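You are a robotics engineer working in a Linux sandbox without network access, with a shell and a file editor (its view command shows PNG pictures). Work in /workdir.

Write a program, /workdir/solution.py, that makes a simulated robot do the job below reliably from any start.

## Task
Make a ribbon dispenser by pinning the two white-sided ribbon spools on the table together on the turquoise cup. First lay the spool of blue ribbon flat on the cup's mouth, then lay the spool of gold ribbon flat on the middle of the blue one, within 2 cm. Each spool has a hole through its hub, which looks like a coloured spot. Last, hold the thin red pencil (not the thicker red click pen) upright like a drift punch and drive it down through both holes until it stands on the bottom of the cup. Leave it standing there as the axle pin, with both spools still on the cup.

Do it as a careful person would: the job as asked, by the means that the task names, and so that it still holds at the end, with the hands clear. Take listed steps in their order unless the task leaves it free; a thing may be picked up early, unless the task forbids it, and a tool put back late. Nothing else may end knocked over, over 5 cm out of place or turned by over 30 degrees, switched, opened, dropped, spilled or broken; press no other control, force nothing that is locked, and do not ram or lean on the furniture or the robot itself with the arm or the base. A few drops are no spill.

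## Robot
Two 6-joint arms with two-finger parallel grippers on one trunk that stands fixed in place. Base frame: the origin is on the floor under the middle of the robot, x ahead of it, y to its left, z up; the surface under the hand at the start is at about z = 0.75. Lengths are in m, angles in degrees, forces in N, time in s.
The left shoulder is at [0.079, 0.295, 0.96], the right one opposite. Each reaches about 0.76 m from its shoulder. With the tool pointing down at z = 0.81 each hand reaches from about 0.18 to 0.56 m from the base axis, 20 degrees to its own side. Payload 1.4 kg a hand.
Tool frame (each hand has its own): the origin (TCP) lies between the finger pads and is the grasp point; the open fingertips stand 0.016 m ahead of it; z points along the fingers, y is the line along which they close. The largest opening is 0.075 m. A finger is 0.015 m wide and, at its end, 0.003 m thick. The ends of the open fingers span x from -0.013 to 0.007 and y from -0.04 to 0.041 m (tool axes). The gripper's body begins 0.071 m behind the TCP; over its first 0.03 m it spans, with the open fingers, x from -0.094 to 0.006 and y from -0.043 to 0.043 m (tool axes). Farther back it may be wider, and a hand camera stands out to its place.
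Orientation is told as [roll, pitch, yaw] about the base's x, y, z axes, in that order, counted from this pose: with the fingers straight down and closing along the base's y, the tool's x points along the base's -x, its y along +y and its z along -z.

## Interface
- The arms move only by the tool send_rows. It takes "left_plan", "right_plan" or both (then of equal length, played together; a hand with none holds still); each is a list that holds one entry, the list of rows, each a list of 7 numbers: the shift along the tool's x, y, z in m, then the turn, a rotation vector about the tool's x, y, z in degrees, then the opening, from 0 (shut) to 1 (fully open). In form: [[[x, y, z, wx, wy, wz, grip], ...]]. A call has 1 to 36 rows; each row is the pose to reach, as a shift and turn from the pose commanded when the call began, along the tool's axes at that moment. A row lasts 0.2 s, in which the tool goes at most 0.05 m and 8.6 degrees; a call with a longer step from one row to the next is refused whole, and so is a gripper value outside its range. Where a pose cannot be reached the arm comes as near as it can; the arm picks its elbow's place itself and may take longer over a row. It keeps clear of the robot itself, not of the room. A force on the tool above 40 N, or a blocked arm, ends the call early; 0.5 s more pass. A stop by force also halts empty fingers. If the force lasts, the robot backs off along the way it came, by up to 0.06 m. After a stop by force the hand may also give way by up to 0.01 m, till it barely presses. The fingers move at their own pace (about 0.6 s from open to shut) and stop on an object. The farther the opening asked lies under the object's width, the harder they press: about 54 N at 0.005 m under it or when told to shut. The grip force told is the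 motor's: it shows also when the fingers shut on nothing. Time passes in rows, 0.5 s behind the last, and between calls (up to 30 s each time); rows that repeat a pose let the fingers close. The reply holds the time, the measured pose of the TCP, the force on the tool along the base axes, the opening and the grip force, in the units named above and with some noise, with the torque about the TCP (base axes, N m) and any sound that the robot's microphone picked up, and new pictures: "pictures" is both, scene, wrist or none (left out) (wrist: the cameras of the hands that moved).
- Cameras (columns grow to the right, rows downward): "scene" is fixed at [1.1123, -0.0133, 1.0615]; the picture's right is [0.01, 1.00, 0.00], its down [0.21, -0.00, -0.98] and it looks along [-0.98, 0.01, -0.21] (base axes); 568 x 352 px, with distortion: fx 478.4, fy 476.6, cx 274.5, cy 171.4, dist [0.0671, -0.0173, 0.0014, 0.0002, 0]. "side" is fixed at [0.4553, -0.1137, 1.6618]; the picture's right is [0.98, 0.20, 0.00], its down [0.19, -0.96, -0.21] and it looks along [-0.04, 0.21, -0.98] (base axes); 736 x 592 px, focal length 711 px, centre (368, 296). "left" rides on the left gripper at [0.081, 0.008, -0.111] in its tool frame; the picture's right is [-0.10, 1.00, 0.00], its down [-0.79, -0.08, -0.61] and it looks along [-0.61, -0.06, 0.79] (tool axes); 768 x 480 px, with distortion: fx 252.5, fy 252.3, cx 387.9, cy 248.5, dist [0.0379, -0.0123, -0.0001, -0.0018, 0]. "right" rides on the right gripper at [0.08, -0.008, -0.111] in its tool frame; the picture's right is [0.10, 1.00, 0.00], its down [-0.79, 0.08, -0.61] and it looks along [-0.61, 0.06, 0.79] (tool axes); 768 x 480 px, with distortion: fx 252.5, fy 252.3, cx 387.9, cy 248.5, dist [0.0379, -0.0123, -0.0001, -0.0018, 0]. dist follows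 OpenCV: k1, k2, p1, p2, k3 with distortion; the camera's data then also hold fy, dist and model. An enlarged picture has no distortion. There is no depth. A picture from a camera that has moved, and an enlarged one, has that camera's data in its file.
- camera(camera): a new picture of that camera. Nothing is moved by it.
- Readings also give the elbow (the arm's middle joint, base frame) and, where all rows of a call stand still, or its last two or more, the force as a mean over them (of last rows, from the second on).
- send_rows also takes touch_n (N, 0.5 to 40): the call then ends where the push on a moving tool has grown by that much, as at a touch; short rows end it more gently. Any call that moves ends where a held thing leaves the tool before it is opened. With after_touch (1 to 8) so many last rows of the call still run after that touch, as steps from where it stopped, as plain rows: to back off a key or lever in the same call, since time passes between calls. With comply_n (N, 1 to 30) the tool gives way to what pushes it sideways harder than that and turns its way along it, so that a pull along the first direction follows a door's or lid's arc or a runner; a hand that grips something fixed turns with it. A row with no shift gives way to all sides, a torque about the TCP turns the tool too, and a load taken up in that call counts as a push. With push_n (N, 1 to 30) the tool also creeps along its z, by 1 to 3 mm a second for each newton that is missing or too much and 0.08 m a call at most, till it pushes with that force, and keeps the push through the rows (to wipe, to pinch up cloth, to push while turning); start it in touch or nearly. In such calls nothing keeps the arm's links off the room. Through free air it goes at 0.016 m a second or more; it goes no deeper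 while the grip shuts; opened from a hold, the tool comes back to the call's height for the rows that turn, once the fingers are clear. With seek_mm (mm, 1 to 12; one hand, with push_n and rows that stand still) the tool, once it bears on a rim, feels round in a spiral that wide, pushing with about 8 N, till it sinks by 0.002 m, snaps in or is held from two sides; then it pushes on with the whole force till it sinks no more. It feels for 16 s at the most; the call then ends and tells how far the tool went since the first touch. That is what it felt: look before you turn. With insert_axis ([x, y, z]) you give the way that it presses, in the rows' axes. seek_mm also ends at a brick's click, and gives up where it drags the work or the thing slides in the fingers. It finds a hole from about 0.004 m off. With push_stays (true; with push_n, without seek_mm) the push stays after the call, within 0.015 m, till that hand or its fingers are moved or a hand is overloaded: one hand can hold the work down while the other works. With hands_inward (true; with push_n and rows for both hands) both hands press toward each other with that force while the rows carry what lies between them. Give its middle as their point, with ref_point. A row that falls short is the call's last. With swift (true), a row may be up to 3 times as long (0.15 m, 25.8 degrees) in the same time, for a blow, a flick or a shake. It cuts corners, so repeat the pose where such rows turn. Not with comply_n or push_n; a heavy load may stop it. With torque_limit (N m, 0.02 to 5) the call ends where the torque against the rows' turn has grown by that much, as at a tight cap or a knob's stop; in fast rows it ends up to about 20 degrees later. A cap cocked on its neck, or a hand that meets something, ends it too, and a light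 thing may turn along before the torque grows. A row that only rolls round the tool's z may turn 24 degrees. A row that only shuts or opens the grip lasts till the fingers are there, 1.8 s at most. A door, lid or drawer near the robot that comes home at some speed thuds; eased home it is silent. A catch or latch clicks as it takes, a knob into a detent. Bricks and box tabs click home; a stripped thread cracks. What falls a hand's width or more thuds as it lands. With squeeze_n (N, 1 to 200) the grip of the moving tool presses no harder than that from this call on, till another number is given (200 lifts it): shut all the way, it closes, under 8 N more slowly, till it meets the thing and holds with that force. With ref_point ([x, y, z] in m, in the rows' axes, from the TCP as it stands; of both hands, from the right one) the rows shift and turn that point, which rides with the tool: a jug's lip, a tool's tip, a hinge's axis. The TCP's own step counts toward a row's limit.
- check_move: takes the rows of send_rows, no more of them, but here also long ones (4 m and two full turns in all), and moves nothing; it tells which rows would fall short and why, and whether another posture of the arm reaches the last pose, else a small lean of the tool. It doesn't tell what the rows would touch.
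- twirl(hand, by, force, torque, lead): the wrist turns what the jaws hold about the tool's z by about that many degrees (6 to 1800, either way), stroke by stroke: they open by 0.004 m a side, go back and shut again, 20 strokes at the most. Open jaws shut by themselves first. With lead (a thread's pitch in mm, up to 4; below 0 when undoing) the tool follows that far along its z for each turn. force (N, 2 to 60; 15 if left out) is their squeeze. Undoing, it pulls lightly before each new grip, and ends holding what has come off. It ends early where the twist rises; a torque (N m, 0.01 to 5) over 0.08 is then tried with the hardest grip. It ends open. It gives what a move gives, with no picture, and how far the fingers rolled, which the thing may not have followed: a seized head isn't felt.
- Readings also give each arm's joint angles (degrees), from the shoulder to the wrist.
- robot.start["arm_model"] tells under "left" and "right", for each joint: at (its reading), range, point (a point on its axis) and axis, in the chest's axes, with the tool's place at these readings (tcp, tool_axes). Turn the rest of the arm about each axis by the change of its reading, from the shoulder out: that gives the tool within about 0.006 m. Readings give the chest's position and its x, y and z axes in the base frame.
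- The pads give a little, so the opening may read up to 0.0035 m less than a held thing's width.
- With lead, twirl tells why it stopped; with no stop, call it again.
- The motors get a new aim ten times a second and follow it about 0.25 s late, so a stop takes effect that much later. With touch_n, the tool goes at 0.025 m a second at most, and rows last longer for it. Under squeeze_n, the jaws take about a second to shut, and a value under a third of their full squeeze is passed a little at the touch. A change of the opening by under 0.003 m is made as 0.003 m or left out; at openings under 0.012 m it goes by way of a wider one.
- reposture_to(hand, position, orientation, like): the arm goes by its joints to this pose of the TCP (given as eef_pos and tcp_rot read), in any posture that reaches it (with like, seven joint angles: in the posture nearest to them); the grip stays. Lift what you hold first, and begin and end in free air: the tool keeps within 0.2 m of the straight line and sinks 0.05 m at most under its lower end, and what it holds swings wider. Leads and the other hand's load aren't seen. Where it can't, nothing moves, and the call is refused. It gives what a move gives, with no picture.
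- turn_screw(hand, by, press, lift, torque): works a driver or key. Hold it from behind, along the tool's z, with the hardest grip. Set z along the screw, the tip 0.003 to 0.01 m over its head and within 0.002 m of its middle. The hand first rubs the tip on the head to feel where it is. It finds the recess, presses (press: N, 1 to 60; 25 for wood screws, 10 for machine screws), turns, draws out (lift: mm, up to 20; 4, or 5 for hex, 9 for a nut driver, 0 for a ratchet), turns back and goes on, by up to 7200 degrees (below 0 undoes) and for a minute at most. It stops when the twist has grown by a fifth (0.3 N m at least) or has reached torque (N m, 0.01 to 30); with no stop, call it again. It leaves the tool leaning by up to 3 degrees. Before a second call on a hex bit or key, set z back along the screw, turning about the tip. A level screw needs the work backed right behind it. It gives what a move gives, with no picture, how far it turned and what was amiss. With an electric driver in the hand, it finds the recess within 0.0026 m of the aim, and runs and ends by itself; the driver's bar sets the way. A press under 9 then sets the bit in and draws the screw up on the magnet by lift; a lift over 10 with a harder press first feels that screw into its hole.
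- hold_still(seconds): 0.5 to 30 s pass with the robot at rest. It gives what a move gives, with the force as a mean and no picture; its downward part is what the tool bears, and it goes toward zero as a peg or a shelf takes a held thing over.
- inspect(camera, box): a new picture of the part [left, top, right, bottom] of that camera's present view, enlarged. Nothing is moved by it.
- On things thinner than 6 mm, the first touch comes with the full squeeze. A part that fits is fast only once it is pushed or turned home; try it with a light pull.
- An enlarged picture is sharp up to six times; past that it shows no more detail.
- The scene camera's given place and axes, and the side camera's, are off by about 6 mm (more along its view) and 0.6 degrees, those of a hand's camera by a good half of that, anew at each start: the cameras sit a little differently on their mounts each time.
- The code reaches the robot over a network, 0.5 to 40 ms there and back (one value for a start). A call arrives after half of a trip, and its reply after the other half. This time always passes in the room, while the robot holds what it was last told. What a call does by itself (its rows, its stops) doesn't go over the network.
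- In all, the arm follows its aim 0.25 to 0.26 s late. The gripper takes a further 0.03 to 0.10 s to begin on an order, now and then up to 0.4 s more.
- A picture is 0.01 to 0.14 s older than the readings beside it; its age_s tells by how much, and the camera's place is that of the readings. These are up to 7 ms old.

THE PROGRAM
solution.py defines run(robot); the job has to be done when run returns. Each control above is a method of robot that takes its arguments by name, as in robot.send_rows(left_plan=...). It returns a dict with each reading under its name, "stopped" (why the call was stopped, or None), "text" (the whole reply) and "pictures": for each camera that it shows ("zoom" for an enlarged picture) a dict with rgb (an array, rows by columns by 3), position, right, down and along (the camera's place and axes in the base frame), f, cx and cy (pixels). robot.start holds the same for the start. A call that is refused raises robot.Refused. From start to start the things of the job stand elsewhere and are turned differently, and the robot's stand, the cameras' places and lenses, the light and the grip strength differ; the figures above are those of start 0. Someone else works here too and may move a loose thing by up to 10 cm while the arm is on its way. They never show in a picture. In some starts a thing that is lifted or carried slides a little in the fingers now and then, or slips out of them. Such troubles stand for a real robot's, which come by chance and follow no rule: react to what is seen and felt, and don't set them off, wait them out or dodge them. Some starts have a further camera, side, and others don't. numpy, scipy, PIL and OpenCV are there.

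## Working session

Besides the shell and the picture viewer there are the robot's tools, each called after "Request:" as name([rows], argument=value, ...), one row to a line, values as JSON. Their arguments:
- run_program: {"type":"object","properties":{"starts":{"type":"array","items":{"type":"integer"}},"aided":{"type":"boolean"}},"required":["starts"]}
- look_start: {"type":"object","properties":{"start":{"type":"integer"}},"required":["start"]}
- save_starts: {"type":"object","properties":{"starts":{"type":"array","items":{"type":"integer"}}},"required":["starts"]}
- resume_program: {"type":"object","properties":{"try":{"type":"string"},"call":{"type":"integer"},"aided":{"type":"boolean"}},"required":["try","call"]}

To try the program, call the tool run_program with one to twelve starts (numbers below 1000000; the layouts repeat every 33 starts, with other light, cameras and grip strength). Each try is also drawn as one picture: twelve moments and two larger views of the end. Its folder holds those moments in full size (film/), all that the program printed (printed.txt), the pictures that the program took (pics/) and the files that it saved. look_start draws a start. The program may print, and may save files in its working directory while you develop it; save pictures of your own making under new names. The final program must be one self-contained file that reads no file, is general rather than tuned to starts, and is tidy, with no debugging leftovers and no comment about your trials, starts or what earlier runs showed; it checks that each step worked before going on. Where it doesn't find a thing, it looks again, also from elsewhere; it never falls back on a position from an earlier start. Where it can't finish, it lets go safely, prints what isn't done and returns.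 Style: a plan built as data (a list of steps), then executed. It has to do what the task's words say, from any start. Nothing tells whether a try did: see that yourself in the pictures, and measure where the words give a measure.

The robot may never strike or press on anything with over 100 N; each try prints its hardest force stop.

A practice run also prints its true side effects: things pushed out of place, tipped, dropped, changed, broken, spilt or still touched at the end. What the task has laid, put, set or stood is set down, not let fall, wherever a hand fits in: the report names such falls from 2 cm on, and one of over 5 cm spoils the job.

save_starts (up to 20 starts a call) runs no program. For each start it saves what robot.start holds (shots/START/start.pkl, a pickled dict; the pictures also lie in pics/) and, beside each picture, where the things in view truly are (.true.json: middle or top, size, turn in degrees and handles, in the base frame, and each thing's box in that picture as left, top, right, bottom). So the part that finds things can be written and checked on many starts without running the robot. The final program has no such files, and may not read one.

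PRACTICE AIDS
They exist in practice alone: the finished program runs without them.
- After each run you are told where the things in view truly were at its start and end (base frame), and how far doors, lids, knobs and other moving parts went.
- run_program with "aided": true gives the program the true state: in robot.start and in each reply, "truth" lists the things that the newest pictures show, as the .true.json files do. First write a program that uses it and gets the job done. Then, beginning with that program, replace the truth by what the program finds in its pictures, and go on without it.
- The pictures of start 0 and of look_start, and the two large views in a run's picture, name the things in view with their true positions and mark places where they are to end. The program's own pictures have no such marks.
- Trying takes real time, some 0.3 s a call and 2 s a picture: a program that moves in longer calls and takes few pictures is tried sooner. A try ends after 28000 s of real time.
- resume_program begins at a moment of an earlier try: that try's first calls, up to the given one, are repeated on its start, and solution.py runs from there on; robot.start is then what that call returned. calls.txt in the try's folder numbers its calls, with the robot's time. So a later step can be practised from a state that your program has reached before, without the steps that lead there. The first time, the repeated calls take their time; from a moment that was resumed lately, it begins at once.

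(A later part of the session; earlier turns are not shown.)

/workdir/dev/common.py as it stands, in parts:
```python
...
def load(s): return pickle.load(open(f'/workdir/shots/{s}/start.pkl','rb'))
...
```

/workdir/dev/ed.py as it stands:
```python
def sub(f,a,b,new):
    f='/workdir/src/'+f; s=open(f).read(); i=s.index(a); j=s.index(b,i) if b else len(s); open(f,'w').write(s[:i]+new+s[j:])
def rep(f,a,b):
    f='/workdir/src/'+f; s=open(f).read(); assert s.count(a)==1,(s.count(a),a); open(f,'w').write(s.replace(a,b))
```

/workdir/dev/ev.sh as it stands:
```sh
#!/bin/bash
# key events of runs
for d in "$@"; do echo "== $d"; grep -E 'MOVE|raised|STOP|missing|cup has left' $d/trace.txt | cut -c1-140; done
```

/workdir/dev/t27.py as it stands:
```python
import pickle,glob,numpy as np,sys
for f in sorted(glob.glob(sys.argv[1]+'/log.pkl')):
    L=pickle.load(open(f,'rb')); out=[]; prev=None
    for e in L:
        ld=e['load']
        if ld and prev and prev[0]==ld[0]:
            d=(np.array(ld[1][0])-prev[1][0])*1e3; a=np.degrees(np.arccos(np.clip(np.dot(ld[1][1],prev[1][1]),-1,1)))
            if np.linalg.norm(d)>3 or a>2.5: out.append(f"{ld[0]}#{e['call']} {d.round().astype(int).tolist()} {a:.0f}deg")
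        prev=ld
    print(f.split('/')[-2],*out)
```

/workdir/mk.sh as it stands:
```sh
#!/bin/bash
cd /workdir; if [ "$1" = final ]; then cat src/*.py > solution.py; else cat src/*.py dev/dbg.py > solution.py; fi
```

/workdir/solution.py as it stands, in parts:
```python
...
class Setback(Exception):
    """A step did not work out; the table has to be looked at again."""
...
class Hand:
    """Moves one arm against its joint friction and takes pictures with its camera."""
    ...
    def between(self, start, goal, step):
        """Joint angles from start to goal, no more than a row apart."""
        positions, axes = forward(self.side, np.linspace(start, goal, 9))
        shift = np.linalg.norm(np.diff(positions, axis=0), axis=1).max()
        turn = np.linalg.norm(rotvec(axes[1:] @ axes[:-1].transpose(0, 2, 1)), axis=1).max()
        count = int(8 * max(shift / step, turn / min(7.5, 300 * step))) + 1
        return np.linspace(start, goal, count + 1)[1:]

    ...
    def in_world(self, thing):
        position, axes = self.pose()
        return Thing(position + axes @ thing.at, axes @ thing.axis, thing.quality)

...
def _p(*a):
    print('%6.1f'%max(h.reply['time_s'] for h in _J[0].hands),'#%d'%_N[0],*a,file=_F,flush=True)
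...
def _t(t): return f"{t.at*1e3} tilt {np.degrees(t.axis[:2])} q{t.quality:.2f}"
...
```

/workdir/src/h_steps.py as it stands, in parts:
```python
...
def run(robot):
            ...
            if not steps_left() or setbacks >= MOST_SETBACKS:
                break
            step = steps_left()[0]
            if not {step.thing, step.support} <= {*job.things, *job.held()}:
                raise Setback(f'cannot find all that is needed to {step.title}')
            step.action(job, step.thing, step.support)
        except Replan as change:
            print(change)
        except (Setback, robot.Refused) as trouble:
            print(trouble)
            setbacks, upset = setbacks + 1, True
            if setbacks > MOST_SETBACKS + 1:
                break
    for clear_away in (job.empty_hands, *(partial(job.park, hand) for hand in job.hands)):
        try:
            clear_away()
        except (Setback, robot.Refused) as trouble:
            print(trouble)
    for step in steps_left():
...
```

Request:
run_program(starts=[43,45,47,49,51,52,73,77], aided=true)

```text
start 43: the program ran to its end; ended at 301 s after 199 calls; force stops 0; side effects: none; picture: runs/022_start43/film.png
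truly, at the start (base frame, m): blue ribbon spool middle [0.34, 0.094, 0.768], turned -94.0 degrees; brush water cup middle [0.537, 0.007, 0.799], turned -18.0 degrees; gold ribbon spool middle [0.577, 0.164, 0.768], turned 68.0 degrees; pencil middle [0.451, -0.07, 0.76], turned -90.0 degrees; water cup top [0.537, 0.007, 0.76], turned -18.0 degrees; purple tasselled tag middle [0.41, 0.355, 0.832], turned -90.0 degrees; pocket album page middle [0.411, 0.35, 0.807], turned to 0.0 degrees (shut 0.0, open 120.0); blue album back cover middle [0.457, 0.318, 0.814], turned to 0.0 degrees (shut 0.0, open 120.0); winter mini album middle [0.416, 0.383, 0.821], turned -90.0 degrees; teal album cover middle [0.38, 0.392, 0.818], turned to -0.0 degrees (shut 0.0, open 150.0); pale blue album page middle [0.444, 0.347, 0.813], turned to 0.0 degrees (shut 0.0, open 120.0); lilac vellum scrap middle [0.336, 0.343, 0.756], its own corners [[0.315, 0.363, 0.756], [0.329, 0.334, 0.756], [0.355, 0.317, 0.756], [0.344, 0.357, 0.756]], 100% lying open; thick yarn strands middle [0.461, 0.395, 0.848], turned to -0.0 degrees (shut 0.0, open 170.0); silver yarn wrap middle [0.48, 0.389, 0.86], turned to 0.0 degrees (shut 0.0, open 170.0); long yarn tassel middle [0.481, 0.383, 0.83], turned to -0.0 degrees (shut 0.0, open 190.0); upper yarn knot middle [0.49, 0.406, 0.86], turned to 0.0 degrees (shut 0.0, open 190.0)
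truly, at the end (base frame, m): blue ribbon spool middle [0.538, 0.006, 0.853], turned -144.0 degrees; brush water cup middle [0.537, 0.007, 0.799], turned -18.0 degrees; gold ribbon spool middle [0.538, 0.004, 0.877], turned 48.0 degrees; pencil middle [0.534, 0.005, 0.846], turned -9.0 degrees; water cup top [0.537, 0.007, 0.76], turned -18.0 degrees; teal album cover middle [0.38, 0.392, 0.818], turned to -0.0 degrees (shut 0.0, open 150.0); purple tasselled tag middle [0.41, 0.355, 0.832], turned -90.0 degrees; thick yarn strands middle [0.461, 0.395, 0.848], turned to -0.0 degrees (shut 0.0, open 170.0); winter mini album middle [0.416, 0.383, 0.821], turned -90.0 degrees; silver yarn wrap middle [0.48, 0.389, 0.86], turned to 0.0 degrees (shut 0.0, open 170.0); pocket album page middle [0.411, 0.35, 0.807], turned to 0.0 degrees (shut 0.0, open 120.0); upper yarn knot middle [0.49, 0.406, 0.86], turned to 0.0 degrees (shut 0.0, open 190.0); pale blue album page middle [0.444, 0.347, 0.813], turned to 0.0 degrees (shut 0.0, open 120.0); round album tag middle [0.406, 0.429, 0.802], turned to 0.0 degrees (shut 0.0, open 150.0); long yarn tassel middle [0.481, 0.383, 0.83], turned to -0.0 degrees (shut 0.0, open 190.0); blue album back cover middle [0.457, 0.318, 0.814], turned to 0.0 degrees (shut 0.0, open 120.0)
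truly, parts that move: pocket album page turns from 0 (shut) to 120 (open) degrees: 0 at the start, 0 to 0 on the way, 0 at the end; blue album back cover turns from 0 (shut) to 120 (open) degrees: 0 at the start, 0 to 0 on the way, 0 at the end; teal album cover turns from 0 (shut) to 150 (open) degrees: -0 at the start, -0 to -0 on the way, -0 at the end; pale blue album page turns from 0 (shut) to 120 (open) degrees: 0 at the start, 0 to 0 on the way, 0 at the end; thick yarn strands turns from 0 (shut) to 170 (open) degrees: -0 at the start, -0 to -0 on the way, -0 at the end; silver yarn wrap turns from 0 (shut) to 170 (open) degrees: 0 at the start, 0 to 0 on the way, 0 at the end; long yarn tassel turns from 0 (shut) to 190 (open) degrees: -0 at the start, -0 to -0 on the way, -0 at the end; upper yarn knot turns from 0 (shut) to 190 (open) degrees: 0 at the start, 0 to 0 on the way, 0 at the end

start 45: the program ran to its end; ended at 230 s after 150 calls; force stops 0; side effects: none; picture: runs/022_start45/film.png
truly, at the start (base frame, m): blue ribbon spool middle [0.421, 0.168, 0.768], turned 42.0 degrees; brush water cup middle [0.56, -0.028, 0.799], turned 102.0 degrees; gold ribbon spool middle [0.589, 0.161, 0.768], turned -37.0 degrees; pencil middle [0.451, -0.07, 0.76], turned -90.0 degrees; water cup top [0.56, -0.028, 0.76], turned 102.0 degrees; purple tasselled tag middle [0.41, 0.355, 0.832], turned -90.0 degrees; blue album back cover middle [0.457, 0.318, 0.814], turned to 0.0 degrees (shut 0.0, open 120.0); pocket album page middle [0.411, 0.35, 0.807], turned to 0.0 degrees (shut 0.0, open 120.0); pale blue album page middle [0.444, 0.347, 0.813], turned to 0.0 degrees (shut 0.0, open 120.0); winter mini album middle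 [0.416, 0.383, 0.821], turned -90.0 degrees; teal album cover middle [0.38, 0.392, 0.818], turned to -0.0 degrees (shut 0.0, open 150.0); lilac vellum scrap middle [0.336, 0.343, 0.756], its own corners [[0.315, 0.363, 0.756], [0.329, 0.334, 0.756], [0.355, 0.317, 0.756], [0.344, 0.357, 0.756]], 100% lying open; thick yarn strands middle [0.461, 0.395, 0.848], turned to -0.0 degrees (shut 0.0, open 170.0); silver yarn wrap middle [0.48, 0.389, 0.86], turned to 0.0 degrees (shut 0.0, open 170.0); long yarn tassel middle [0.481, 0.383, 0.83], turned to -0.0 degrees (shut 0.0, open 190.0); upper yarn knot middle [0.49, 0.406, 0.86], turned to 0.0 degrees (shut 0.0, open 190.0)
truly, at the end (base frame, m): blue ribbon spool middle [0.56, -0.027, 0.853], turned 2.0 degrees; brush water cup middle [0.56, -0.028, 0.799], turned 102.0 degrees; gold ribbon spool middle [0.56, -0.027, 0.877], turned -66.0 degrees; pencil middle [0.558, -0.024, 0.846], turned -36.0 degrees; water cup top [0.56, -0.028, 0.76], turned 102.0 degrees; purple tasselled tag middle [0.41, 0.355, 0.832], turned -90.0 degrees; teal album cover middle [0.38, 0.392, 0.818], turned to -0.0 degrees (shut 0.0, open 150.0); winter mini album middle [0.416, 0.383, 0.821], turned -90.0 degrees; silver yarn wrap middle [0.48, 0.389, 0.86], turned to 0.0 degrees (shut 0.0, open 170.0); pocket album page middle [0.411, 0.35, 0.807], turned to 0.0 degrees (shut 0.0, open 120.0); upper yarn knot middle [0.49, 0.406, 0.86], turned to 0.0 degrees (shut 0.0, open 190.0); pale blue album page middle [0.444, 0.347, 0.813], turned to 0.0 degrees (shut 0.0, open 120.0); round album tag middle [0.406, 0.429, 0.802], turned to 0.0 degrees (shut 0.0, open 150.0); long yarn tassel middle [0.481, 0.383, 0.83], turned to -0.0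 degrees (shut 0.0, open 190.0); blue album back cover middle [0.457, 0.318, 0.814], turned to 0.0 degrees (shut 0.0, open 120.0); sheer ribbon end middle [0.509, 0.416, 0.835], its own corners [[0.508, 0.414, 0.856], [0.52, 0.421, 0.818], [0.509, 0.417, 0.815], [0.498, 0.412, 0.852]], 20% lying open
truly, parts that move: blue album back cover turns from 0 (shut) to 120 (open) degrees: 0 at the start, 0 to 0 on the way, 0 at the end; pocket album page turns from 0 (shut) to 120 (open) degrees: 0 at the start, 0 to 0 on the way, 0 at the end; pale blue album page turns from 0 (shut) to 120 (open) degrees: 0 at the start, 0 to 0 on the way, 0 at the end; teal album cover turns from 0 (shut) to 150 (open) degrees: -0 at the start, -0 to -0 on the way, -0 at the end; thick yarn strands turns from 0 (shut) to 170 (open) degrees: -0 at the start, -0 to -0 on the way, -0 at the end; silver yarn wrap turns from 0 (shut) to 170 (open) degrees: 0 at the start, 0 to 0 on the way, 0 at the end; long yarn tassel turns from 0 (shut) to 190 (open) degrees: -0 at the start, -0 to -0 on the way, -0 at the end; upper yarn knot turns from 0 (shut) to 190 (open) degrees: 0 at the start, 0 to 0 on the way, 0 at the end
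things about the blue are not as they were

start 47: the program ran to its end; ended at 333 s after 211 calls; force stops 0; side effects: none; picture: runs/022_start47/film.png
truly, at the start (base frame, m): blue ribbon spool middle [0.397, 0.153, 0.768], turned 86.0 degrees; brush water cup middle [0.55, 0.0, 0.799], turned -90.0 degrees; gold ribbon spool middle [0.62, 0.175, 0.768], turned -133.0 degrees; pencil middle [0.551, -0.12, 0.76], turned -90.0 degrees; water cup top [0.55, 0.0, 0.76], turned -90.0 degrees; lilac vellum scrap middle [0.436, 0.293, 0.756], its own corners [[0.415, 0.313, 0.756], [0.429, 0.284, 0.756], [0.455, 0.267, 0.756], [0.444, 0.307, 0.756]], 100% lying open; purple tasselled tag middle [0.51, 0.305, 0.832], turned -90.0 degrees; teal album cover middle [0.48, 0.342, 0.818], turned to -0.0 degrees (shut 0.0, open 150.0); pocket album page middle [0.511, 0.3, 0.807], turned to 0.0 degrees (shut 0.0, open 120.0); winter mini album middle [0.516, 0.333, 0.821], turned -90.0 degrees; blue album back cover middle [0.557, 0.268, 0.814], turned to 0.0 degrees (shut 0.0, open 120.0); pale blue album page middle [0.544, 0.297, 0.813], turned to 0.0 degrees (shut 0.0, open 120.0); thick yarn strands middle [0.561, 0.345, 0.848], turned to -0.0 degrees (shut 0.0, open 170.0); round album tag middle [0.506, 0.379, 0.802], turned to 0.0 degrees (shut 0.0, open 150.0); silver yarn wrap middle [0.58, 0.339, 0.86], turned to 0.0 degrees (shut 0.0, open 170.0); long yarn tassel middle [0.581, 0.333, 0.83], turned to -0.0 degrees (shut 0.0, open 190.0)
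truly, at the end (base frame, m): blue ribbon spool middle [0.549, -0.001, 0.853], turned 114.0 degrees; brush water cup middle [0.55, 0.0, 0.799], turned -90.0 degrees; gold ribbon spool middle [0.549, -0.001, 0.877], turned 158.0 degrees; pencil middle [0.544, -0.003, 0.846], turned 18.0 degrees; water cup top [0.55, 0.0, 0.76], turned -90.0 degrees; teal album cover middle [0.48, 0.342, 0.818], turned to -0.0 degrees (shut 0.0, open 150.0); winter mini album middle [0.516, 0.333, 0.821], turned -90.0 degrees; purple tasselled tag middle [0.51, 0.305, 0.832], turned -90.0 degrees; round album tag middle [0.506, 0.379, 0.802], turned to 0.0 degrees (shut 0.0, open 150.0); pocket album page middle [0.511, 0.3, 0.807], turned to 0.0 degrees (shut 0.0, open 120.0); lilac vellum scrap middle [0.436, 0.293, 0.756], its own corners [[0.415, 0.313, 0.756], [0.429, 0.284, 0.756], [0.455, 0.267, 0.756], [0.444, 0.307, 0.756]], 100% lying open; thick yarn strands middle [0.561, 0.345, 0.848], turned to -0.0 degrees (shut 0.0, open 170.0); silver yarn wrap middle [0.58, 0.339, 0.86], turned to 0.0 degrees (shut 0.0, open 170.0); wide lace tail middle [0.477, 0.434, 0.765], its own corners [[0.49, 0.395, 0.775], [0.429, 0.452, 0.754], [0.469, 0.48, 0.75], [0.515, 0.409, 0.775]], 88% lying open; pale blue album page middle [0.544, 0.297, 0.813], turned to 0.0 degrees (shut 0.0, open 120.0); upper yarn knot middle [0.59, 0.356, 0.86], turned to 0.0 degrees (shut 0.0, open 190.0)
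truly, parts that move: teal album cover turns from 0 (shut) to 150 (open) degrees: -0 at the start, -0 to -0 on the way, -0 at the end; pocket album page turns from 0 (shut) to 120 (open) degrees: 0 at the start, 0 to 0 on the way, 0 at the end; blue album back cover turns from 0 (shut) to 120 (open) degrees: 0 at the start, 0 to 0 on the way, 0 at the end; pale blue album page turns from 0 (shut) to 120 (open) degrees: 0 at the start, 0 to 0 on the way, 0 at the end; thick yarn strands turns from 0 (shut) to 170 (open) degrees: -0 at the start, -0 to -0 on the way, -0 at the end; round album tag turns from 0 (shut) to 150 (open) degrees: 0 at the start, 0 to 0 on the way, 0 at the end; silver yarn wrap turns from 0 (shut) to 170 (open) degrees: 0 at the start, 0 to 0 on the way, 0 at the end; long yarn tassel turns from 0 (shut) to 190 (open) degrees: -0 at the start, -0 to -0 on the way, -0 at the end
looking again for: blue
things about the gold are not as they were

start 49: the program ran to its end; ended at 288 s after 181 calls; force stops 0; side effects: none; picture: runs/022_start49/film.png
truly, at the start (base frame, m): blue ribbon spool middle [0.479, 0.1, 0.768], turned -85.0 degrees; brush water cup middle [0.509, -0.021, 0.799], turned 3.0 degrees; gold ribbon spool middle [0.604, 0.047, 0.768], turned 169.0 degrees; pencil middle [0.451, -0.12, 0.76], turned -90.0 degrees; water cup top [0.509, -0.021, 0.76], turned 3.0 degrees; teal album cover middle [0.38, 0.342, 0.818], turned to -0.0 degrees (shut 0.0, open 150.0); round album tag middle [0.406, 0.379, 0.802], turned to 0.0 degrees (shut 0.0, open 150.0); wide lace tail middle [0.377, 0.434, 0.765], its own corners [[0.39, 0.395, 0.775], [0.329, 0.452, 0.754], [0.369, 0.48, 0.75], [0.415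, 0.409, 0.775]], 88% lying open; winter mini album middle [0.416, 0.333, 0.821], turned -90.0 degrees; thick yarn strands middle [0.461, 0.345, 0.848], turned to -0.0 degrees (shut 0.0, open 170.0); purple tasselled tag middle [0.41, 0.305, 0.832], turned -90.0 degrees; pocket album page middle [0.411, 0.3, 0.807], turned to 0.0 degrees (shut 0.0, open 120.0); silver yarn wrap middle [0.48, 0.339, 0.86], turned to 0.0 degrees (shut 0.0, open 170.0); upper yarn knot middle [0.49, 0.356, 0.86], turned to 0.0 degrees (shut 0.0, open 190.0); lilac vellum scrap middle [0.336, 0.293, 0.756], its own corners [[0.315, 0.313, 0.756], [0.329, 0.284, 0.756], [0.355, 0.267, 0.756], [0.344, 0.307, 0.756]], 100% lying open; long yarn tassel middle [0.481, 0.333, 0.83], turned to -0.0 degrees (shut 0.0, open 190.0)
truly, at the end (base frame, m): blue ribbon spool middle [0.511, -0.023, 0.853], turned -83.0 degrees; brush water cup middle [0.509, -0.021, 0.799], turned 3.0 degrees; gold ribbon spool middle [0.508, -0.022, 0.877], turned -152.0 degrees; pencil middle [0.505, -0.022, 0.846], turned -1.0 degrees; water cup top [0.509, -0.021, 0.76], turned 3.0 degrees; teal album cover middle [0.38, 0.342, 0.818], turned to -0.0 degrees (shut 0.0, open 150.0); thick yarn strands middle [0.461, 0.345, 0.848], turned to -0.0 degrees (shut 0.0, open 170.0); silver yarn wrap middle [0.48, 0.339, 0.86], turned to 0.0 degrees (shut 0.0, open 170.0); purple tasselled tag middle [0.41, 0.305, 0.832], turned -90.0 degrees; winter mini album middle [0.416, 0.333, 0.821], turned -90.0 degrees; upper yarn knot middle [0.49, 0.356, 0.86], turned to 0.0 degrees (shut 0.0, open 190.0); round album tag middle [0.406, 0.379, 0.802], turned to 0.0 degrees (shut 0.0, open 150.0); pocket album page middle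 [0.411, 0.3, 0.807], turned to 0.0 degrees (shut 0.0, open 120.0); long yarn tassel middle [0.481, 0.333, 0.83], turned to -0.0 degrees (shut 0.0, open 190.0); pale blue album page middle [0.444, 0.297, 0.813], turned to 0.0 degrees (shut 0.0, open 120.0); sheer ribbon end middle [0.509, 0.366, 0.835], its own corners [[0.508, 0.364, 0.856], [0.52, 0.371, 0.818], [0.509, 0.367, 0.815], [0.498, 0.362, 0.852]], 20% lying open
truly, parts that move: teal album cover turns from 0 (shut) to 150 (open) degrees: -0 at the start, -0 to -0 on the way, -0 at the end; round album tag turns from 0 (shut) to 150 (open) degrees: 0 at the start, 0 to 0 on the way, 0 at the end; thick yarn strands turns from 0 (shut) to 170 (open) degrees: -0 at the start, -0 to -0 on the way, -0 at the end; pocket album page turns from 0 (shut) to 120 (open) degrees: 0 at the start, 0 to 0 on the way, 0 at the end; silver yarn wrap turns from 0 (shut) to 170 (open) degrees: 0 at the start, 0 to 0 on the way, 0 at the end; upper yarn knot turns from 0 (shut) to 190 (open) degrees: 0 at the start, 0 to 0 on the way, 0 at the end; long yarn tassel turns from 0 (shut) to 190 (open) degrees: -0 at the start, -0 to -0 on the way, -0 at the end; pale blue album page turns from 0 (shut) to 120 (open) degrees: 0 at the start, 0 to 0 on the way, 0 at the end

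start 51: the program ran to its end; ended at 280 s after 173 calls; force stops 0; side effects: none; picture: runs/022_start51/film.png
truly, at the start (base frame, m): blue ribbon spool middle [0.407, 0.09, 0.768], turned 97.0 degrees; brush water cup middle [0.461, -0.041, 0.799], turned 158.0 degrees; gold ribbon spool middle [0.609, 0.112, 0.768], turned -60.0 degrees; pencil middle [0.551, -0.12, 0.76], turned -90.0 degrees; water cup top [0.461, -0.041, 0.76], turned 158.0 degrees; lilac vellum scrap middle [0.436, 0.293, 0.756], its own corners [[0.415, 0.313, 0.756], [0.429, 0.284, 0.756], [0.455, 0.267, 0.756], [0.444, 0.307, 0.756]], 100% lying open; purple tasselled tag middle [0.51, 0.305, 0.832], turned -90.0 degrees; pocket album page middle [0.511, 0.3, 0.807], turned to 0.0 degrees (shut 0.0, open 120.0); teal album cover middle [0.48, 0.342, 0.818], turned to -0.0 degrees (shut 0.0, open 150.0); winter mini album middle [0.516, 0.333, 0.821], turned -90.0 degrees; blue album back cover middle [0.557, 0.268, 0.814], turned to 0.0 degrees (shut 0.0, open 120.0); pale blue album page middle [0.544, 0.297, 0.813], turned to 0.0 degrees (shut 0.0, open 120.0); thick yarn strands middle [0.561, 0.345, 0.848], turned to -0.0 degrees (shut 0.0, open 170.0); silver yarn wrap middle [0.58, 0.339, 0.86], turned to 0.0 degrees (shut 0.0, open 170.0); round album tag middle [0.506, 0.379, 0.802], turned to 0.0 degrees (shut 0.0, open 150.0); long yarn tassel middle [0.581, 0.333, 0.83], turned to -0.0 degrees (shut 0.0, open 190.0)
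truly, at the end (base frame, m): blue ribbon spool middle [0.461, -0.042, 0.853], turned 87.0 degrees; brush water cup middle [0.461, -0.041, 0.799], turned 158.0 degrees; gold ribbon spool middle [0.461, -0.043, 0.877], turned -103.0 degrees; pencil middle [0.46, -0.039, 0.846], turned -42.0 degrees; water cup top [0.461, -0.041, 0.76], turned 158.0 degrees; teal album cover middle [0.48, 0.342, 0.818], turned to -0.0 degrees (shut 0.0, open 150.0); purple tasselled tag middle [0.51, 0.305, 0.832], turned -90.0 degrees; winter mini album middle [0.516, 0.333, 0.821], turned -90.0 degrees; round album tag middle [0.506, 0.379, 0.802], turned to 0.0 degrees (shut 0.0, open 150.0); pocket album page middle [0.511, 0.3, 0.807], turned to 0.0 degrees (shut 0.0, open 120.0); thick yarn strands middle [0.561, 0.345, 0.848], turned to -0.0 degrees (shut 0.0, open 170.0); silver yarn wrap middle [0.58, 0.339, 0.86], turned to 0.0 degrees (shut 0.0, open 170.0); lilac vellum scrap middle [0.436, 0.293, 0.756], its own corners [[0.415, 0.313, 0.756], [0.429, 0.284, 0.756], [0.455, 0.267, 0.756], [0.444, 0.307, 0.756]], 100% lying open; pale blue album page middle [0.544, 0.297, 0.813], turned to 0.0 degrees (shut 0.0, open 120.0); upper yarn knot middle [0.59, 0.356, 0.86], turned to 0.0 degrees (shut 0.0, open 190.0); wide lace tail middle [0.477, 0.434, 0.765], its own corners [[0.49, 0.395, 0.775], [0.429, 0.452, 0.754], [0.469, 0.48, 0.75], [0.515, 0.409, 0.775]], 88% lying open
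truly, parts that move: pocket album page turns from 0 (shut) to 120 (open) degrees: 0 at the start, 0 to 0 on the way, 0 at the end; teal album cover turns from 0 (shut) to 150 (open) degrees: -0 at the start, -0 to -0 on the way, -0 at the end; blue album back cover turns from 0 (shut) to 120 (open) degrees: 0 at the start, 0 to 0 on the way, 0 at the end; pale blue album page turns from 0 (shut) to 120 (open) degrees: 0 at the start, 0 to 0 on the way, 0 at the end; thick yarn strands turns from 0 (shut) to 170 (open) degrees: -0 at the start, -0 to -0 on the way, -0 at the end; silver yarn wrap turns from 0 (shut) to 170 (open) degrees: 0 at the start, 0 to 0 on the way, 0 at the end; round album tag turns from 0 (shut) to 150 (open) degrees: 0 at the start, 0 to 0 on the way, 0 at the end; long yarn tassel turns from 0 (shut) to 190 (open) degrees: -0 at the start, -0 to -0 on the way, -0 at the end

start 52: the program ran to its end; ended at 319 s after 205 calls; force stops 0; side effects: none; picture: runs/022_start52/film.png
truly, at the start (base frame, m): blue ribbon spool middle [0.505, 0.047, 0.768], turned 13.0 degrees; brush water cup middle [0.565, -0.078, 0.799], turned 173.0 degrees; gold ribbon spool middle [0.649, 0.122, 0.768], turned 58.0 degrees; pencil middle [0.501, -0.17, 0.76], turned -90.0 degrees; water cup top [0.565, -0.078, 0.76], turned 173.0 degrees; purple tasselled tag middle [0.46, 0.255, 0.832], turned -90.0 degrees; teal album cover middle [0.429, 0.292, 0.818], turned to -0.0 degrees (shut 0.0, open 150.0); pocket album page middle [0.461, 0.25, 0.807], turned to 0.0 degrees (shut 0.0, open 120.0); winter mini album middle [0.466, 0.283, 0.821], turned -90.0 degrees; lilac vellum scrap middle [0.386, 0.243, 0.756], its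 own corners [[0.365, 0.263, 0.756], [0.379, 0.234, 0.756], [0.405, 0.217, 0.756], [0.394, 0.257, 0.756]], 100% lying open; blue album back cover middle [0.507, 0.218, 0.814], turned to 0.0 degrees (shut 0.0, open 120.0); pale blue album page middle [0.494, 0.247, 0.813], turned to 0.0 degrees (shut 0.0, open 120.0); thick yarn strands middle [0.511, 0.295, 0.848], turned to -0.0 degrees (shut 0.0, open 170.0); silver yarn wrap middle [0.53, 0.289, 0.86], turned to 0.0 degrees (shut 0.0, open 170.0); round album tag middle [0.456, 0.329, 0.802], turned to 0.0 degrees (shut 0.0, open 150.0); long yarn tassel middle [0.531, 0.283, 0.83], turned to -0.0 degrees (shut 0.0, open 190.0)
truly, at the end (base frame, m): blue ribbon spool middle [0.566, -0.078, 0.853], turned -3.0 degrees; brush water cup middle [0.565, -0.078, 0.799], turned 173.0 degrees; gold ribbon spool middle [0.566, -0.079, 0.877], turned 50.0 degrees; pencil middle [0.564, -0.083, 0.846], turned 63.0 degrees; water cup top [0.565, -0.078, 0.76], turned 173.0 degrees; teal album cover middle [0.429, 0.292, 0.818], turned to -0.0 degrees (shut 0.0, open 150.0); winter mini album middle [0.466, 0.283, 0.821], turned -90.0 degrees; round album tag middle [0.456, 0.329, 0.802], turned to 0.0 degrees (shut 0.0, open 150.0); purple tasselled tag middle [0.46, 0.255, 0.832], turned -90.0 degrees; thick yarn strands middle [0.511, 0.295, 0.848], turned to -0.0 degrees (shut 0.0, open 170.0); silver yarn wrap middle [0.53, 0.289, 0.86], turned to 0.0 degrees (shut 0.0, open 170.0); pocket album page middle [0.461, 0.25, 0.807], turned to 0.0 degrees (shut 0.0, open 120.0); wide lace tail middle [0.427, 0.384, 0.765], its own corners [[0.44, 0.345, 0.775], [0.379, 0.402, 0.754], [0.419, 0.43, 0.75], [0.465, 0.359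, 0.775]], 88% lying open; upper yarn knot middle [0.54, 0.306, 0.86], turned to 0.0 degrees (shut 0.0, open 190.0); pale blue album page middle [0.494, 0.247, 0.813], turned to 0.0 degrees (shut 0.0, open 120.0); lilac vellum scrap middle [0.386, 0.243, 0.756], its own corners [[0.365, 0.263, 0.756], [0.379, 0.234, 0.756], [0.405, 0.217, 0.756], [0.394, 0.257, 0.756]], 100% lying open
truly, parts that move: teal album cover turns from 0 (shut) to 150 (open) degrees: -0 at the start, -0 to -0 on the way, -0 at the end; pocket album page turns from 0 (shut) to 120 (open) degrees: 0 at the start, 0 to 0 on the way, 0 at the end; blue album back cover turns from 0 (shut) to 120 (open) degrees: 0 at the start, 0 to 0 on the way, 0 at the end; pale blue album page turns from 0 (shut) to 120 (open) degrees: 0 at the start, 0 to 0 on the way, 0 at the end; thick yarn strands turns from 0 (shut) to 170 (open) degrees: -0 at the start, -0 to -0 on the way, -0 at the end; silver yarn wrap turns from 0 (shut) to 170 (open) degrees: 0 at the start, 0 to 0 on the way, 0 at the end; round album tag turns from 0 (shut) to 150 (open) degrees: 0 at the start, 0 to 0 on the way, 0 at the end; long yarn tassel turns from 0 (shut) to 190 (open) degrees: -0 at the start, -0 to -0 on the way, -0 at the end

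start 73: the program ran to its end; ended at 251 s after 169 calls; force stops 0; side effects: none; picture: runs/022_start73/film.png
truly, at the start (base frame, m): blue ribbon spool middle [0.381, 0.024, 0.768], turned 8.0 degrees; brush water cup middle [0.479, -0.022, 0.799], turned -178.0 degrees; gold ribbon spool middle [0.591, 0.118, 0.768], turned 104.0 degrees; pencil middle [0.501, -0.17, 0.76], turned -90.0 degrees; water cup top [0.479, -0.022, 0.76], turned -178.0 degrees; purple tasselled tag middle [0.46, 0.255, 0.832], turned -90.0 degrees; teal album cover middle [0.429, 0.292, 0.818], turned to -0.0 degrees (shut 0.0, open 150.0); winter mini album middle [0.466, 0.283, 0.821], turned -90.0 degrees; pocket album page middle [0.461, 0.25, 0.807], turned to 0.0 degrees (shut 0.0, open 120.0); lilac vellum scrap middle [0.386, 0.243, 0.756], its own corners [[0.365, 0.263, 0.756], [0.379, 0.234, 0.756], [0.405, 0.217, 0.756], [0.394, 0.257, 0.756]], 100% lying open; pale blue album page middle [0.494, 0.247, 0.813], turned to 0.0 degrees (shut 0.0, open 120.0); blue album back cover middle [0.507, 0.218, 0.814], turned to 0.0 degrees (shut 0.0, open 120.0); thick yarn strands middle [0.511, 0.295, 0.848], turned to -0.0 degrees (shut 0.0, open 170.0); silver yarn wrap middle [0.53, 0.289, 0.86], turned to 0.0 degrees (shut 0.0, open 170.0); round album tag middle [0.456, 0.329, 0.802], turned to 0.0 degrees (shut 0.0, open 150.0); long yarn tassel middle [0.531, 0.283, 0.83], turned to -0.0 degrees (shut 0.0, open 190.0)
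truly, at the end (base frame, m): blue ribbon spool middle [0.479, -0.024, 0.853], turned -2.0 degrees; brush water cup middle [0.479, -0.022, 0.799], turned -178.0 degrees; gold ribbon spool middle [0.478, -0.022, 0.877], turned 44.0 degrees; pencil middle [0.475, -0.025, 0.846], turned 14.0 degrees; water cup top [0.479, -0.022, 0.76], turned -178.0 degrees; teal album cover middle [0.429, 0.292, 0.818], turned to -0.0 degrees (shut 0.0, open 150.0); round album tag middle [0.456, 0.329, 0.802], turned to 0.0 degrees (shut 0.0, open 150.0); winter mini album middle [0.466, 0.283, 0.821], turned -90.0 degrees; thick yarn strands middle [0.511, 0.295, 0.848], turned to -0.0 degrees (shut 0.0, open 170.0); purple tasselled tag middle [0.46, 0.255, 0.832], turned -90.0 degrees; silver yarn wrap middle [0.53, 0.289, 0.86], turned to 0.0 degrees (shut 0.0, open 170.0); upper yarn knot middle [0.54, 0.306, 0.86], turned to 0.0 degrees (shut 0.0, open 190.0); pocket album page middle [0.461, 0.25, 0.807], turned to 0.0 degrees (shut 0.0, open 120.0); wide lace tail middle [0.427, 0.384, 0.765], its own corners [[0.44, 0.345, 0.775], [0.379, 0.402, 0.754], [0.419, 0.43, 0.75], [0.465, 0.359, 0.775]], 88% lying open; long yarn tassel middle [0.531, 0.283, 0.83], turned to -0.0 degrees (shut 0.0, open 190.0); pale blue album page middle [0.494, 0.247, 0.813], turned to 0.0 degrees (shut 0.0, open 120.0)
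truly, parts that move: teal album cover turns from 0 (shut) to 150 (open) degrees: -0 at the start, -0 to -0 on the way, -0 at the end; pocket album page turns from 0 (shut) to 120 (open) degrees: 0 at the start, 0 to 0 on the way, 0 at the end; pale blue album page turns from 0 (shut) to 120 (open) degrees: 0 at the start, 0 to 0 on the way, 0 at the end; blue album back cover turns from 0 (shut) to 120 (open) degrees: 0 at the start, 0 to 0 on the way, 0 at the end; thick yarn strands turns from 0 (shut) to 170 (open) degrees: -0 at the start, -0 to -0 on the way, -0 at the end; silver yarn wrap turns from 0 (shut) to 170 (open) degrees: 0 at the start, 0 to 0 on the way, 0 at the end; round album tag turns from 0 (shut) to 150 (open) degrees: 0 at the start, 0 to 0 on the way, 0 at the end; long yarn tassel turns from 0 (shut) to 190 (open) degrees: -0 at the start, -0 to -0 on the way, -0 at the end

start 77: the program ran to its end; ended at 328 s after 202 calls; force stops 0; side effects: none; picture: runs/022_start77/film.png
truly, at the start (base frame, m): blue ribbon spool middle [0.43, 0.032, 0.768], turned 96.0 degrees; brush water cup middle [0.63, -0.11, 0.799], turned -57.0 degrees; gold ribbon spool middle [0.66, 0.017, 0.768], turned -137.0 degrees; pencil middle [0.551, -0.17, 0.76], turned -90.0 degrees; water cup top [0.63, -0.11, 0.76], turned -57.0 degrees; lilac vellum scrap middle [0.436, 0.243, 0.756], its own corners [[0.415, 0.263, 0.756], [0.429, 0.234, 0.756], [0.455, 0.217, 0.756], [0.444, 0.257, 0.756]], 100% lying open; purple tasselled tag middle [0.51, 0.255, 0.832], turned -90.0 degrees; teal album cover middle [0.479, 0.292, 0.818], turned to -0.0 degrees (shut 0.0, open 150.0); pocket album page middle [0.511, 0.25, 0.807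], turned to 0.0 degrees (shut 0.0, open 120.0); winter mini album middle [0.516, 0.283, 0.821], turned -90.0 degrees; blue album back cover middle [0.557, 0.218, 0.814], turned to 0.0 degrees (shut 0.0, open 120.0); pale blue album page middle [0.544, 0.247, 0.813], turned to 0.0 degrees (shut 0.0, open 120.0); thick yarn strands middle [0.561, 0.295, 0.848], turned to -0.0 degrees (shut 0.0, open 170.0); round album tag middle [0.506, 0.329, 0.802], turned to 0.0 degrees (shut 0.0, open 150.0); silver yarn wrap middle [0.58, 0.289, 0.86], turned to 0.0 degrees (shut 0.0, open 170.0); long yarn tassel middle [0.581, 0.283, 0.83], turned to -0.0 degrees (shut 0.0, open 190.0)
truly, at the end (base frame, m): blue ribbon spool middle [0.63, -0.112, 0.853], turned 46.0 degrees; brush water cup middle [0.63, -0.11, 0.799], turned -57.0 degrees; gold ribbon spool middle [0.63, -0.113, 0.877], turned -148.0 degrees; pencil middle [0.628, -0.114, 0.846], turned 6.0 degrees; water cup top [0.63, -0.11, 0.76], turned -57.0 degrees; teal album cover middle [0.479, 0.292, 0.818], turned to -0.0 degrees (shut 0.0, open 150.0); round album tag middle [0.506, 0.329, 0.802], turned to 0.0 degrees (shut 0.0, open 150.0); winter mini album middle [0.516, 0.283, 0.821], turned -90.0 degrees; purple tasselled tag middle [0.51, 0.255, 0.832], turned -90.0 degrees; wide lace tail middle [0.477, 0.384, 0.765], its own corners [[0.49, 0.345, 0.775], [0.429, 0.402, 0.754], [0.469, 0.43, 0.75], [0.515, 0.359, 0.775]], 88% lying open; thick yarn strands middle [0.561, 0.295, 0.848], turned to -0.0 degrees (shut 0.0, open 170.0); pocket album page middle [0.511, 0.25, 0.807], turned to 0.0 degrees (shut 0.0, open 120.0); lilac vellum scrap middle [0.436, 0.243, 0.756], its own corners [[0.415,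 0.263, 0.756], [0.429, 0.234, 0.756], [0.455, 0.217, 0.756], [0.444, 0.257, 0.756]], 100% lying open; silver yarn wrap middle [0.58, 0.289, 0.86], turned to 0.0 degrees (shut 0.0, open 170.0); upper yarn knot middle [0.59, 0.306, 0.86], turned to 0.0 degrees (shut 0.0, open 190.0); pale blue album page middle [0.544, 0.247, 0.813], turned to 0.0 degrees (shut 0.0, open 120.0)
truly, parts that move: teal album cover turns from 0 (shut) to 150 (open) degrees: -0 at the start, -0 to -0 on the way, -0 at the end; pocket album page turns from 0 (shut) to 120 (open) degrees: 0 at the start, 0 to 0 on the way, 0 at the end; blue album back cover turns from 0 (shut) to 120 (open) degrees: 0 at the start, 0 to 0 on the way, 0 at the end; pale blue album page turns from 0 (shut) to 120 (open) degrees: 0 at the start, 0 to 0 on the way, 0 at the end; thick yarn strands turns from 0 (shut) to 170 (open) degrees: -0 at the start, -0 to -0 on the way, -0 at the end; round album tag turns from 0 (shut) to 150 (open) degrees: 0 at the start, 0 to 0 on the way, 0 at the end; silver yarn wrap turns from 0 (shut) to 170 (open) degrees: 0 at the start, 0 to 0 on the way, 0 at the end; long yarn tassel turns from 0 (shut) to 190 (open) degrees: -0 at the start, -0 to -0 on the way, -0 at the end
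```

```bash
cd /workdir; cp -r src /tmp/src_022; dev/ev.sh runs/022* | cut -c1-110; grep -h MOVED runs/022*/trace.txt; python3 dev/t27.py 'runs/022*'
```

```text
== runs/022_start43
  28.4 #15 MOVE blue 1.67 right lean 32 turn 0 take 80 spot None put 30.0
  76.5 #49 MOVE gold 1.66 left lean 32 turn 0 take -10 spot None put -30.0
 126.9 #85 MOVE pencil 1.10 right lean 15 turn 0 take 90 spot [410,90,760] put 60.0
 171.0 #105 MOVE pencil 1.43 left lean 0 turn 0 take 60 spot None put 10.0
 282.1 #192 !! MOVED pencil [539,4,846] [534,5,846]
== runs/022_start45
  28.2 #15 MOVE blue 1.60 right lean 32 turn 0 take 80 spot None put 30.0
  41.5 #20 !! MOVED blue [421,168,768] [458,148,768]
  44.8 #21 !! MOVED blue [458,148,768] [508,122,768]
  45.9 #23 MOVE blue 1.54 left lean 38 turn 0 take 10 spot None put -30.0
  91.3 #53 MOVE gold 1.54 left lean 38 turn 0 take 0 spot None put -30.0
 127.5 #81 MOVE pencil 1.22 right lean 0 turn 0 take 90 spot None put 70.0
 211.7 #143 !! MOVED pencil [563,-27,846] [558,-24,846]
== runs/022_start47
  28.3 #15 MOVE blue 1.64 left lean 32 turn 0 take 20 spot None put -30.0
  33.5 #19 !! MOVED blue [397,153,768] [422,111,768]
  36.5 #20   missing blue
  36.5 #21 !! MOVED blue [423,109,768] [445,74,768]
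  43.9 #24 MOVE blue 1.65 left lean 32 turn 0 take -60 spot None put -30.0
  87.1 #57 MOVE gold 0.84 left lean 38 turn 0 take 40 spot None put -30.0
  93.6 #60 MOVE gold 0.71 left lean 48 turn 0 take 40 spot [620,150,780] put 40.0
 116.2 #75 !! MOVED gold [620,175,768] [619,171,768]
 118.2 #76 !! MOVED gold [619,171,768] [613,155,768]
 137.8 #84 MOVE gold 1.15 left lean 38 turn 0 take 40 spot None put -30.0
 186.1 #116 MOVE pencil 0.41 right lean -30 turn 180 take 91 spot [410,0,760] put 110.0
 228.2 #136 MOVE pencil 0.99 right lean 0 turn 0 take 110 spot None put 70.0
 314.3 #204 !! MOVED pencil [549,-1,846] [544,-3,846]
== runs/022_start49
  27.6 #15 MOVE blue 1.37 right lean 32 turn 0 take 30 spot None put 30.0
  80.0 #50 MOVE gold 1.43 left lean 38 turn 0 take -70 spot None put -40.0
 130.3 #86 MOVE pencil 0.94 right lean 15 turn 0 take 89 spot [410,60,760] put 50.0
 176.0 #108 MOVE pencil 1.29 left lean 0 turn 0 take 50 spot None put -80.0
 268.6 #174 !! MOVED pencil [510,-23,846] [505,-22,846]
== runs/022_start51
  28.6 #15 MOVE blue 1.68 right lean 32 turn 0 take 40 spot None put 30.0
  77.6 #49 MOVE gold 1.66 left lean 32 turn 0 take 0 spot None put -40.0
 120.9 #78 MOVE pencil 0.49 right lean 42 turn 0 take 90 spot [530,120,760] put 20.0
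 168.3 #98 MOVE pencil 1.05 left lean 0 turn 0 take 20 spot None put -80.0
 261.1 #166 !! MOVED pencil [465,-43,846] [460,-39,846]
== runs/022_start52
  27.7 #15 MOVE blue 1.65 right lean 32 turn 0 take 40 spot None put 20.0
  77.2 #49 MOVE gold 1.11 left lean 44 turn 0 take 10 spot [560,90,780] put 20.0
 128.9 #79 MOVE gold 1.52 right lean 38 turn 0 take 40 spot None put 20.0
 179.2 #112 MOVE pencil 0.76 right lean 15 turn 0 take 91 spot [440,-60,760] put 90.0
 222.4 #137 MOVE pencil 1.32 right lean 0 turn 0 take 90 spot None put 60.0
 299.6 #198 !! MOVED pencil [566,-79,846] [564,-83,846]
== runs/022_start73
  28.1 #15 MOVE blue 1.68 right lean 32 turn 0 take 40 spot None put 30.0
  68.9 #44 MOVE gold 1.11 left lean 32 turn 0 take 20 spot None put -40.0
 113.1 #75 MOVE pencil 0.93 right lean 15 turn 0 take 90 spot [350,-60,760] put 90.0
 155.9 #95 MOVE pencil 1.26 right lean 0 turn 0 take 90 spot None put 80.0
 232.6 #162 !! MOVED pencil [481,-23,847] [475,-25,846]
== runs/022_start77
  29.3 #15 MOVE blue 1.53 right lean 38 turn 0 take 70 spot None put 20.0
  77.8 #48 MOVE gold 0.24 left lean 50 turn 0 take -30 spot [590,0,780] put -30.0
 126.5 #75 MOVE gold 1.42 right lean 44 turn 0 take 30 spot None put 20.0
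 175.6 #108 MOVE pencil 0.53 right lean -30 turn 180 take 89 spot [440,-60,760] put 90.0
 220.4 #130 MOVE pencil 1.45 right lean 0 turn 0 take 90 spot None put 60.0
 307.3 #195 !! MOVED pencil [633,-113,846] [628,-114,846]
 282.1 #192 !! MOVED pencil [539,4,846] [534,5,846]
  41.5 #20 !! MOVED blue [421,168,768] [458,148,768]
  44.8 #21 !! MOVED blue [458,148,768] [508,122,768]
 211.7 #143 !! MOVED pencil [563,-27,846] [558,-24,846]
  33.5 #19 !! MOVED blue [397,153,768] [422,111,768]
  36.5 #21 !! MOVED blue [423,109,768] [445,74,768]
 116.2 #75 !! MOVED gold [620,175,768] [619,171,768]
 118.2 #76 !! MOVED gold [619,171,768] [613,155,768]
 314.3 #204 !! MOVED pencil [549,-1,846] [544,-3,846]
 268.6 #174 !! MOVED pencil [510,-23,846] [505,-22,846]
 261.1 #166 !! MOVED pencil [465,-43,846] [460,-39,846]
 299.6 #198 !! MOVED pencil [566,-79,846] [564,-83,846]
 232.6 #162 !! MOVED pencil [481,-23,847] [475,-25,846]
 307.3 #195 !! MOVED pencil [633,-113,846] [628,-114,846]
022_start43
022_start45
022_start47
022_start49 gold#79 [-5, 0, 5] 1deg
022_start51 gold#72 [-3, -1, 3] 1deg
022_start52 blue#42 [-2, -1, 2] 0deg
022_start73
022_start77
```

View /workdir/runs/022_start47/film.png

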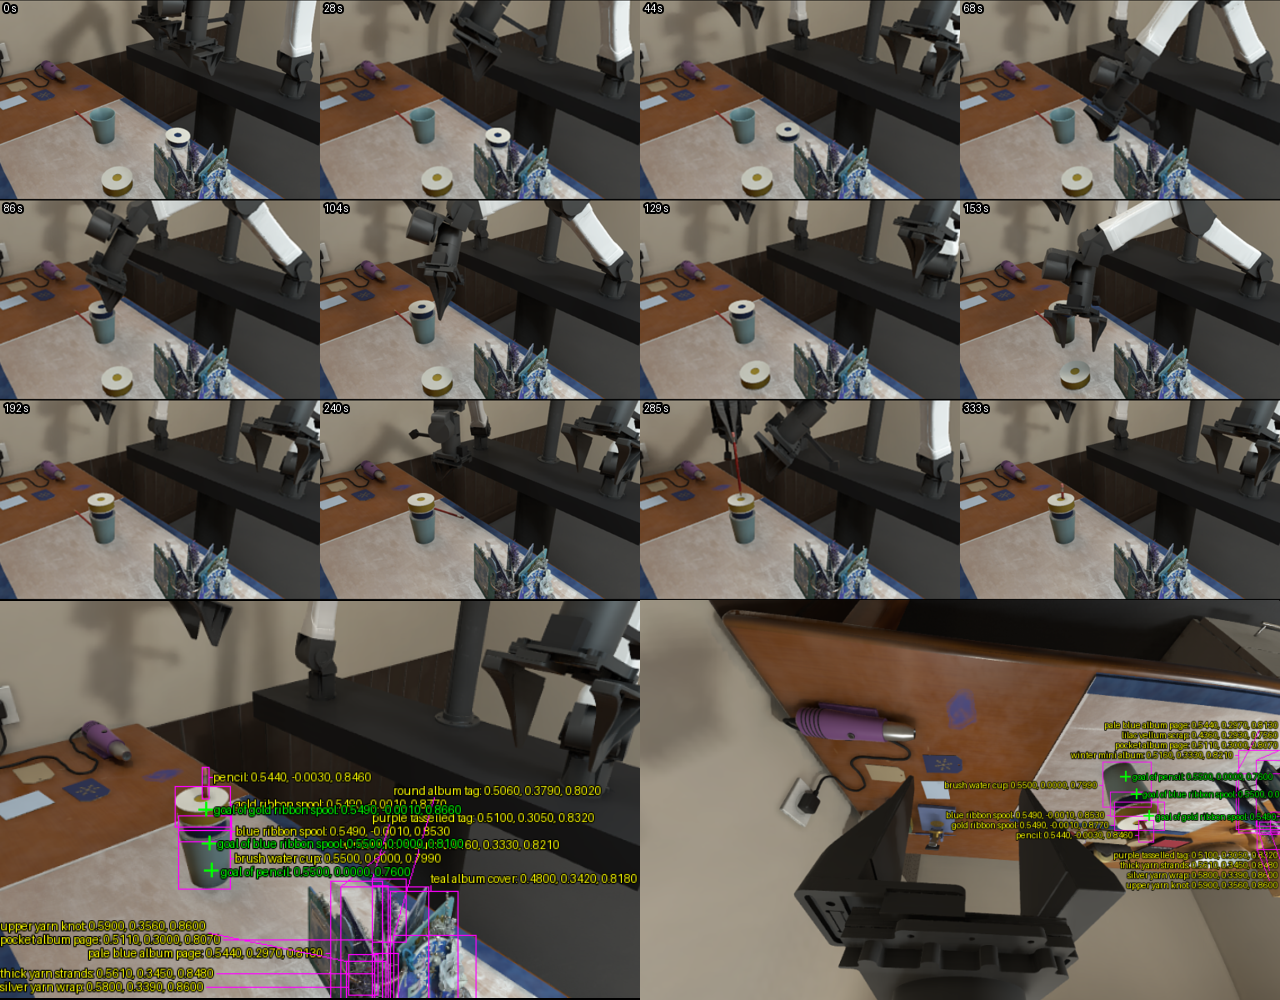

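```bash
cd /workdir && python3 - <<'E'
exec(open('dev/ed.py').read())
rep('h_steps.py','''        except (Setback, robot.Refused) as trouble:
            print(trouble)
            setbacks''','''        except Exception as trouble:
            print(trouble)
            setbacks''')
E
cat > dev/drop.py <<'E'


# ======== development: forced drops, to test recovery
_SC={(450,0,354):('blue',.45),(467,28,395):('gold',.8),(450,0,430):('pencil',.55),(413,-54,345):('pencil',.97),(415,-38,369):('gold',.4),(402,38,381):('blue',.85)}
_send=Hand.send;_D=[0]
def _dsend(h,waypoints,step=.03,**o):
    if _D[0]==0:
        _D[0]=_SC[tuple(int(round(v*1e3)) for v in (*_T['cup']['centre'][:2],_T['blue']['centre'][0]))]
    if _D[0] and h.load and h.load.name==_D[0][0] and step>=.02 and _J[0].move.spot is None:
        path=np.concatenate([h.between(a,b,.01) for a,b in zip([h.aim,*waypoints],waypoints)]); n=int(len(path)*_D[0][1]); _D[0]=None
        _send(h,list(path[:n:3]),.03); _p('DROP at',_t(h.in_world(h.load.held)))
        h.opening=h.load.opening; _send(h,[h.aim]*8); h.opening=0; _send(h,[h.aim]*8)
        raise Setback('forced drop')
    return _send(h,waypoints,step,**o)
Hand.send=_dsend
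E
./mk.sh; cat dev/drop.py >> solution.py
```

```text
(no output)
```

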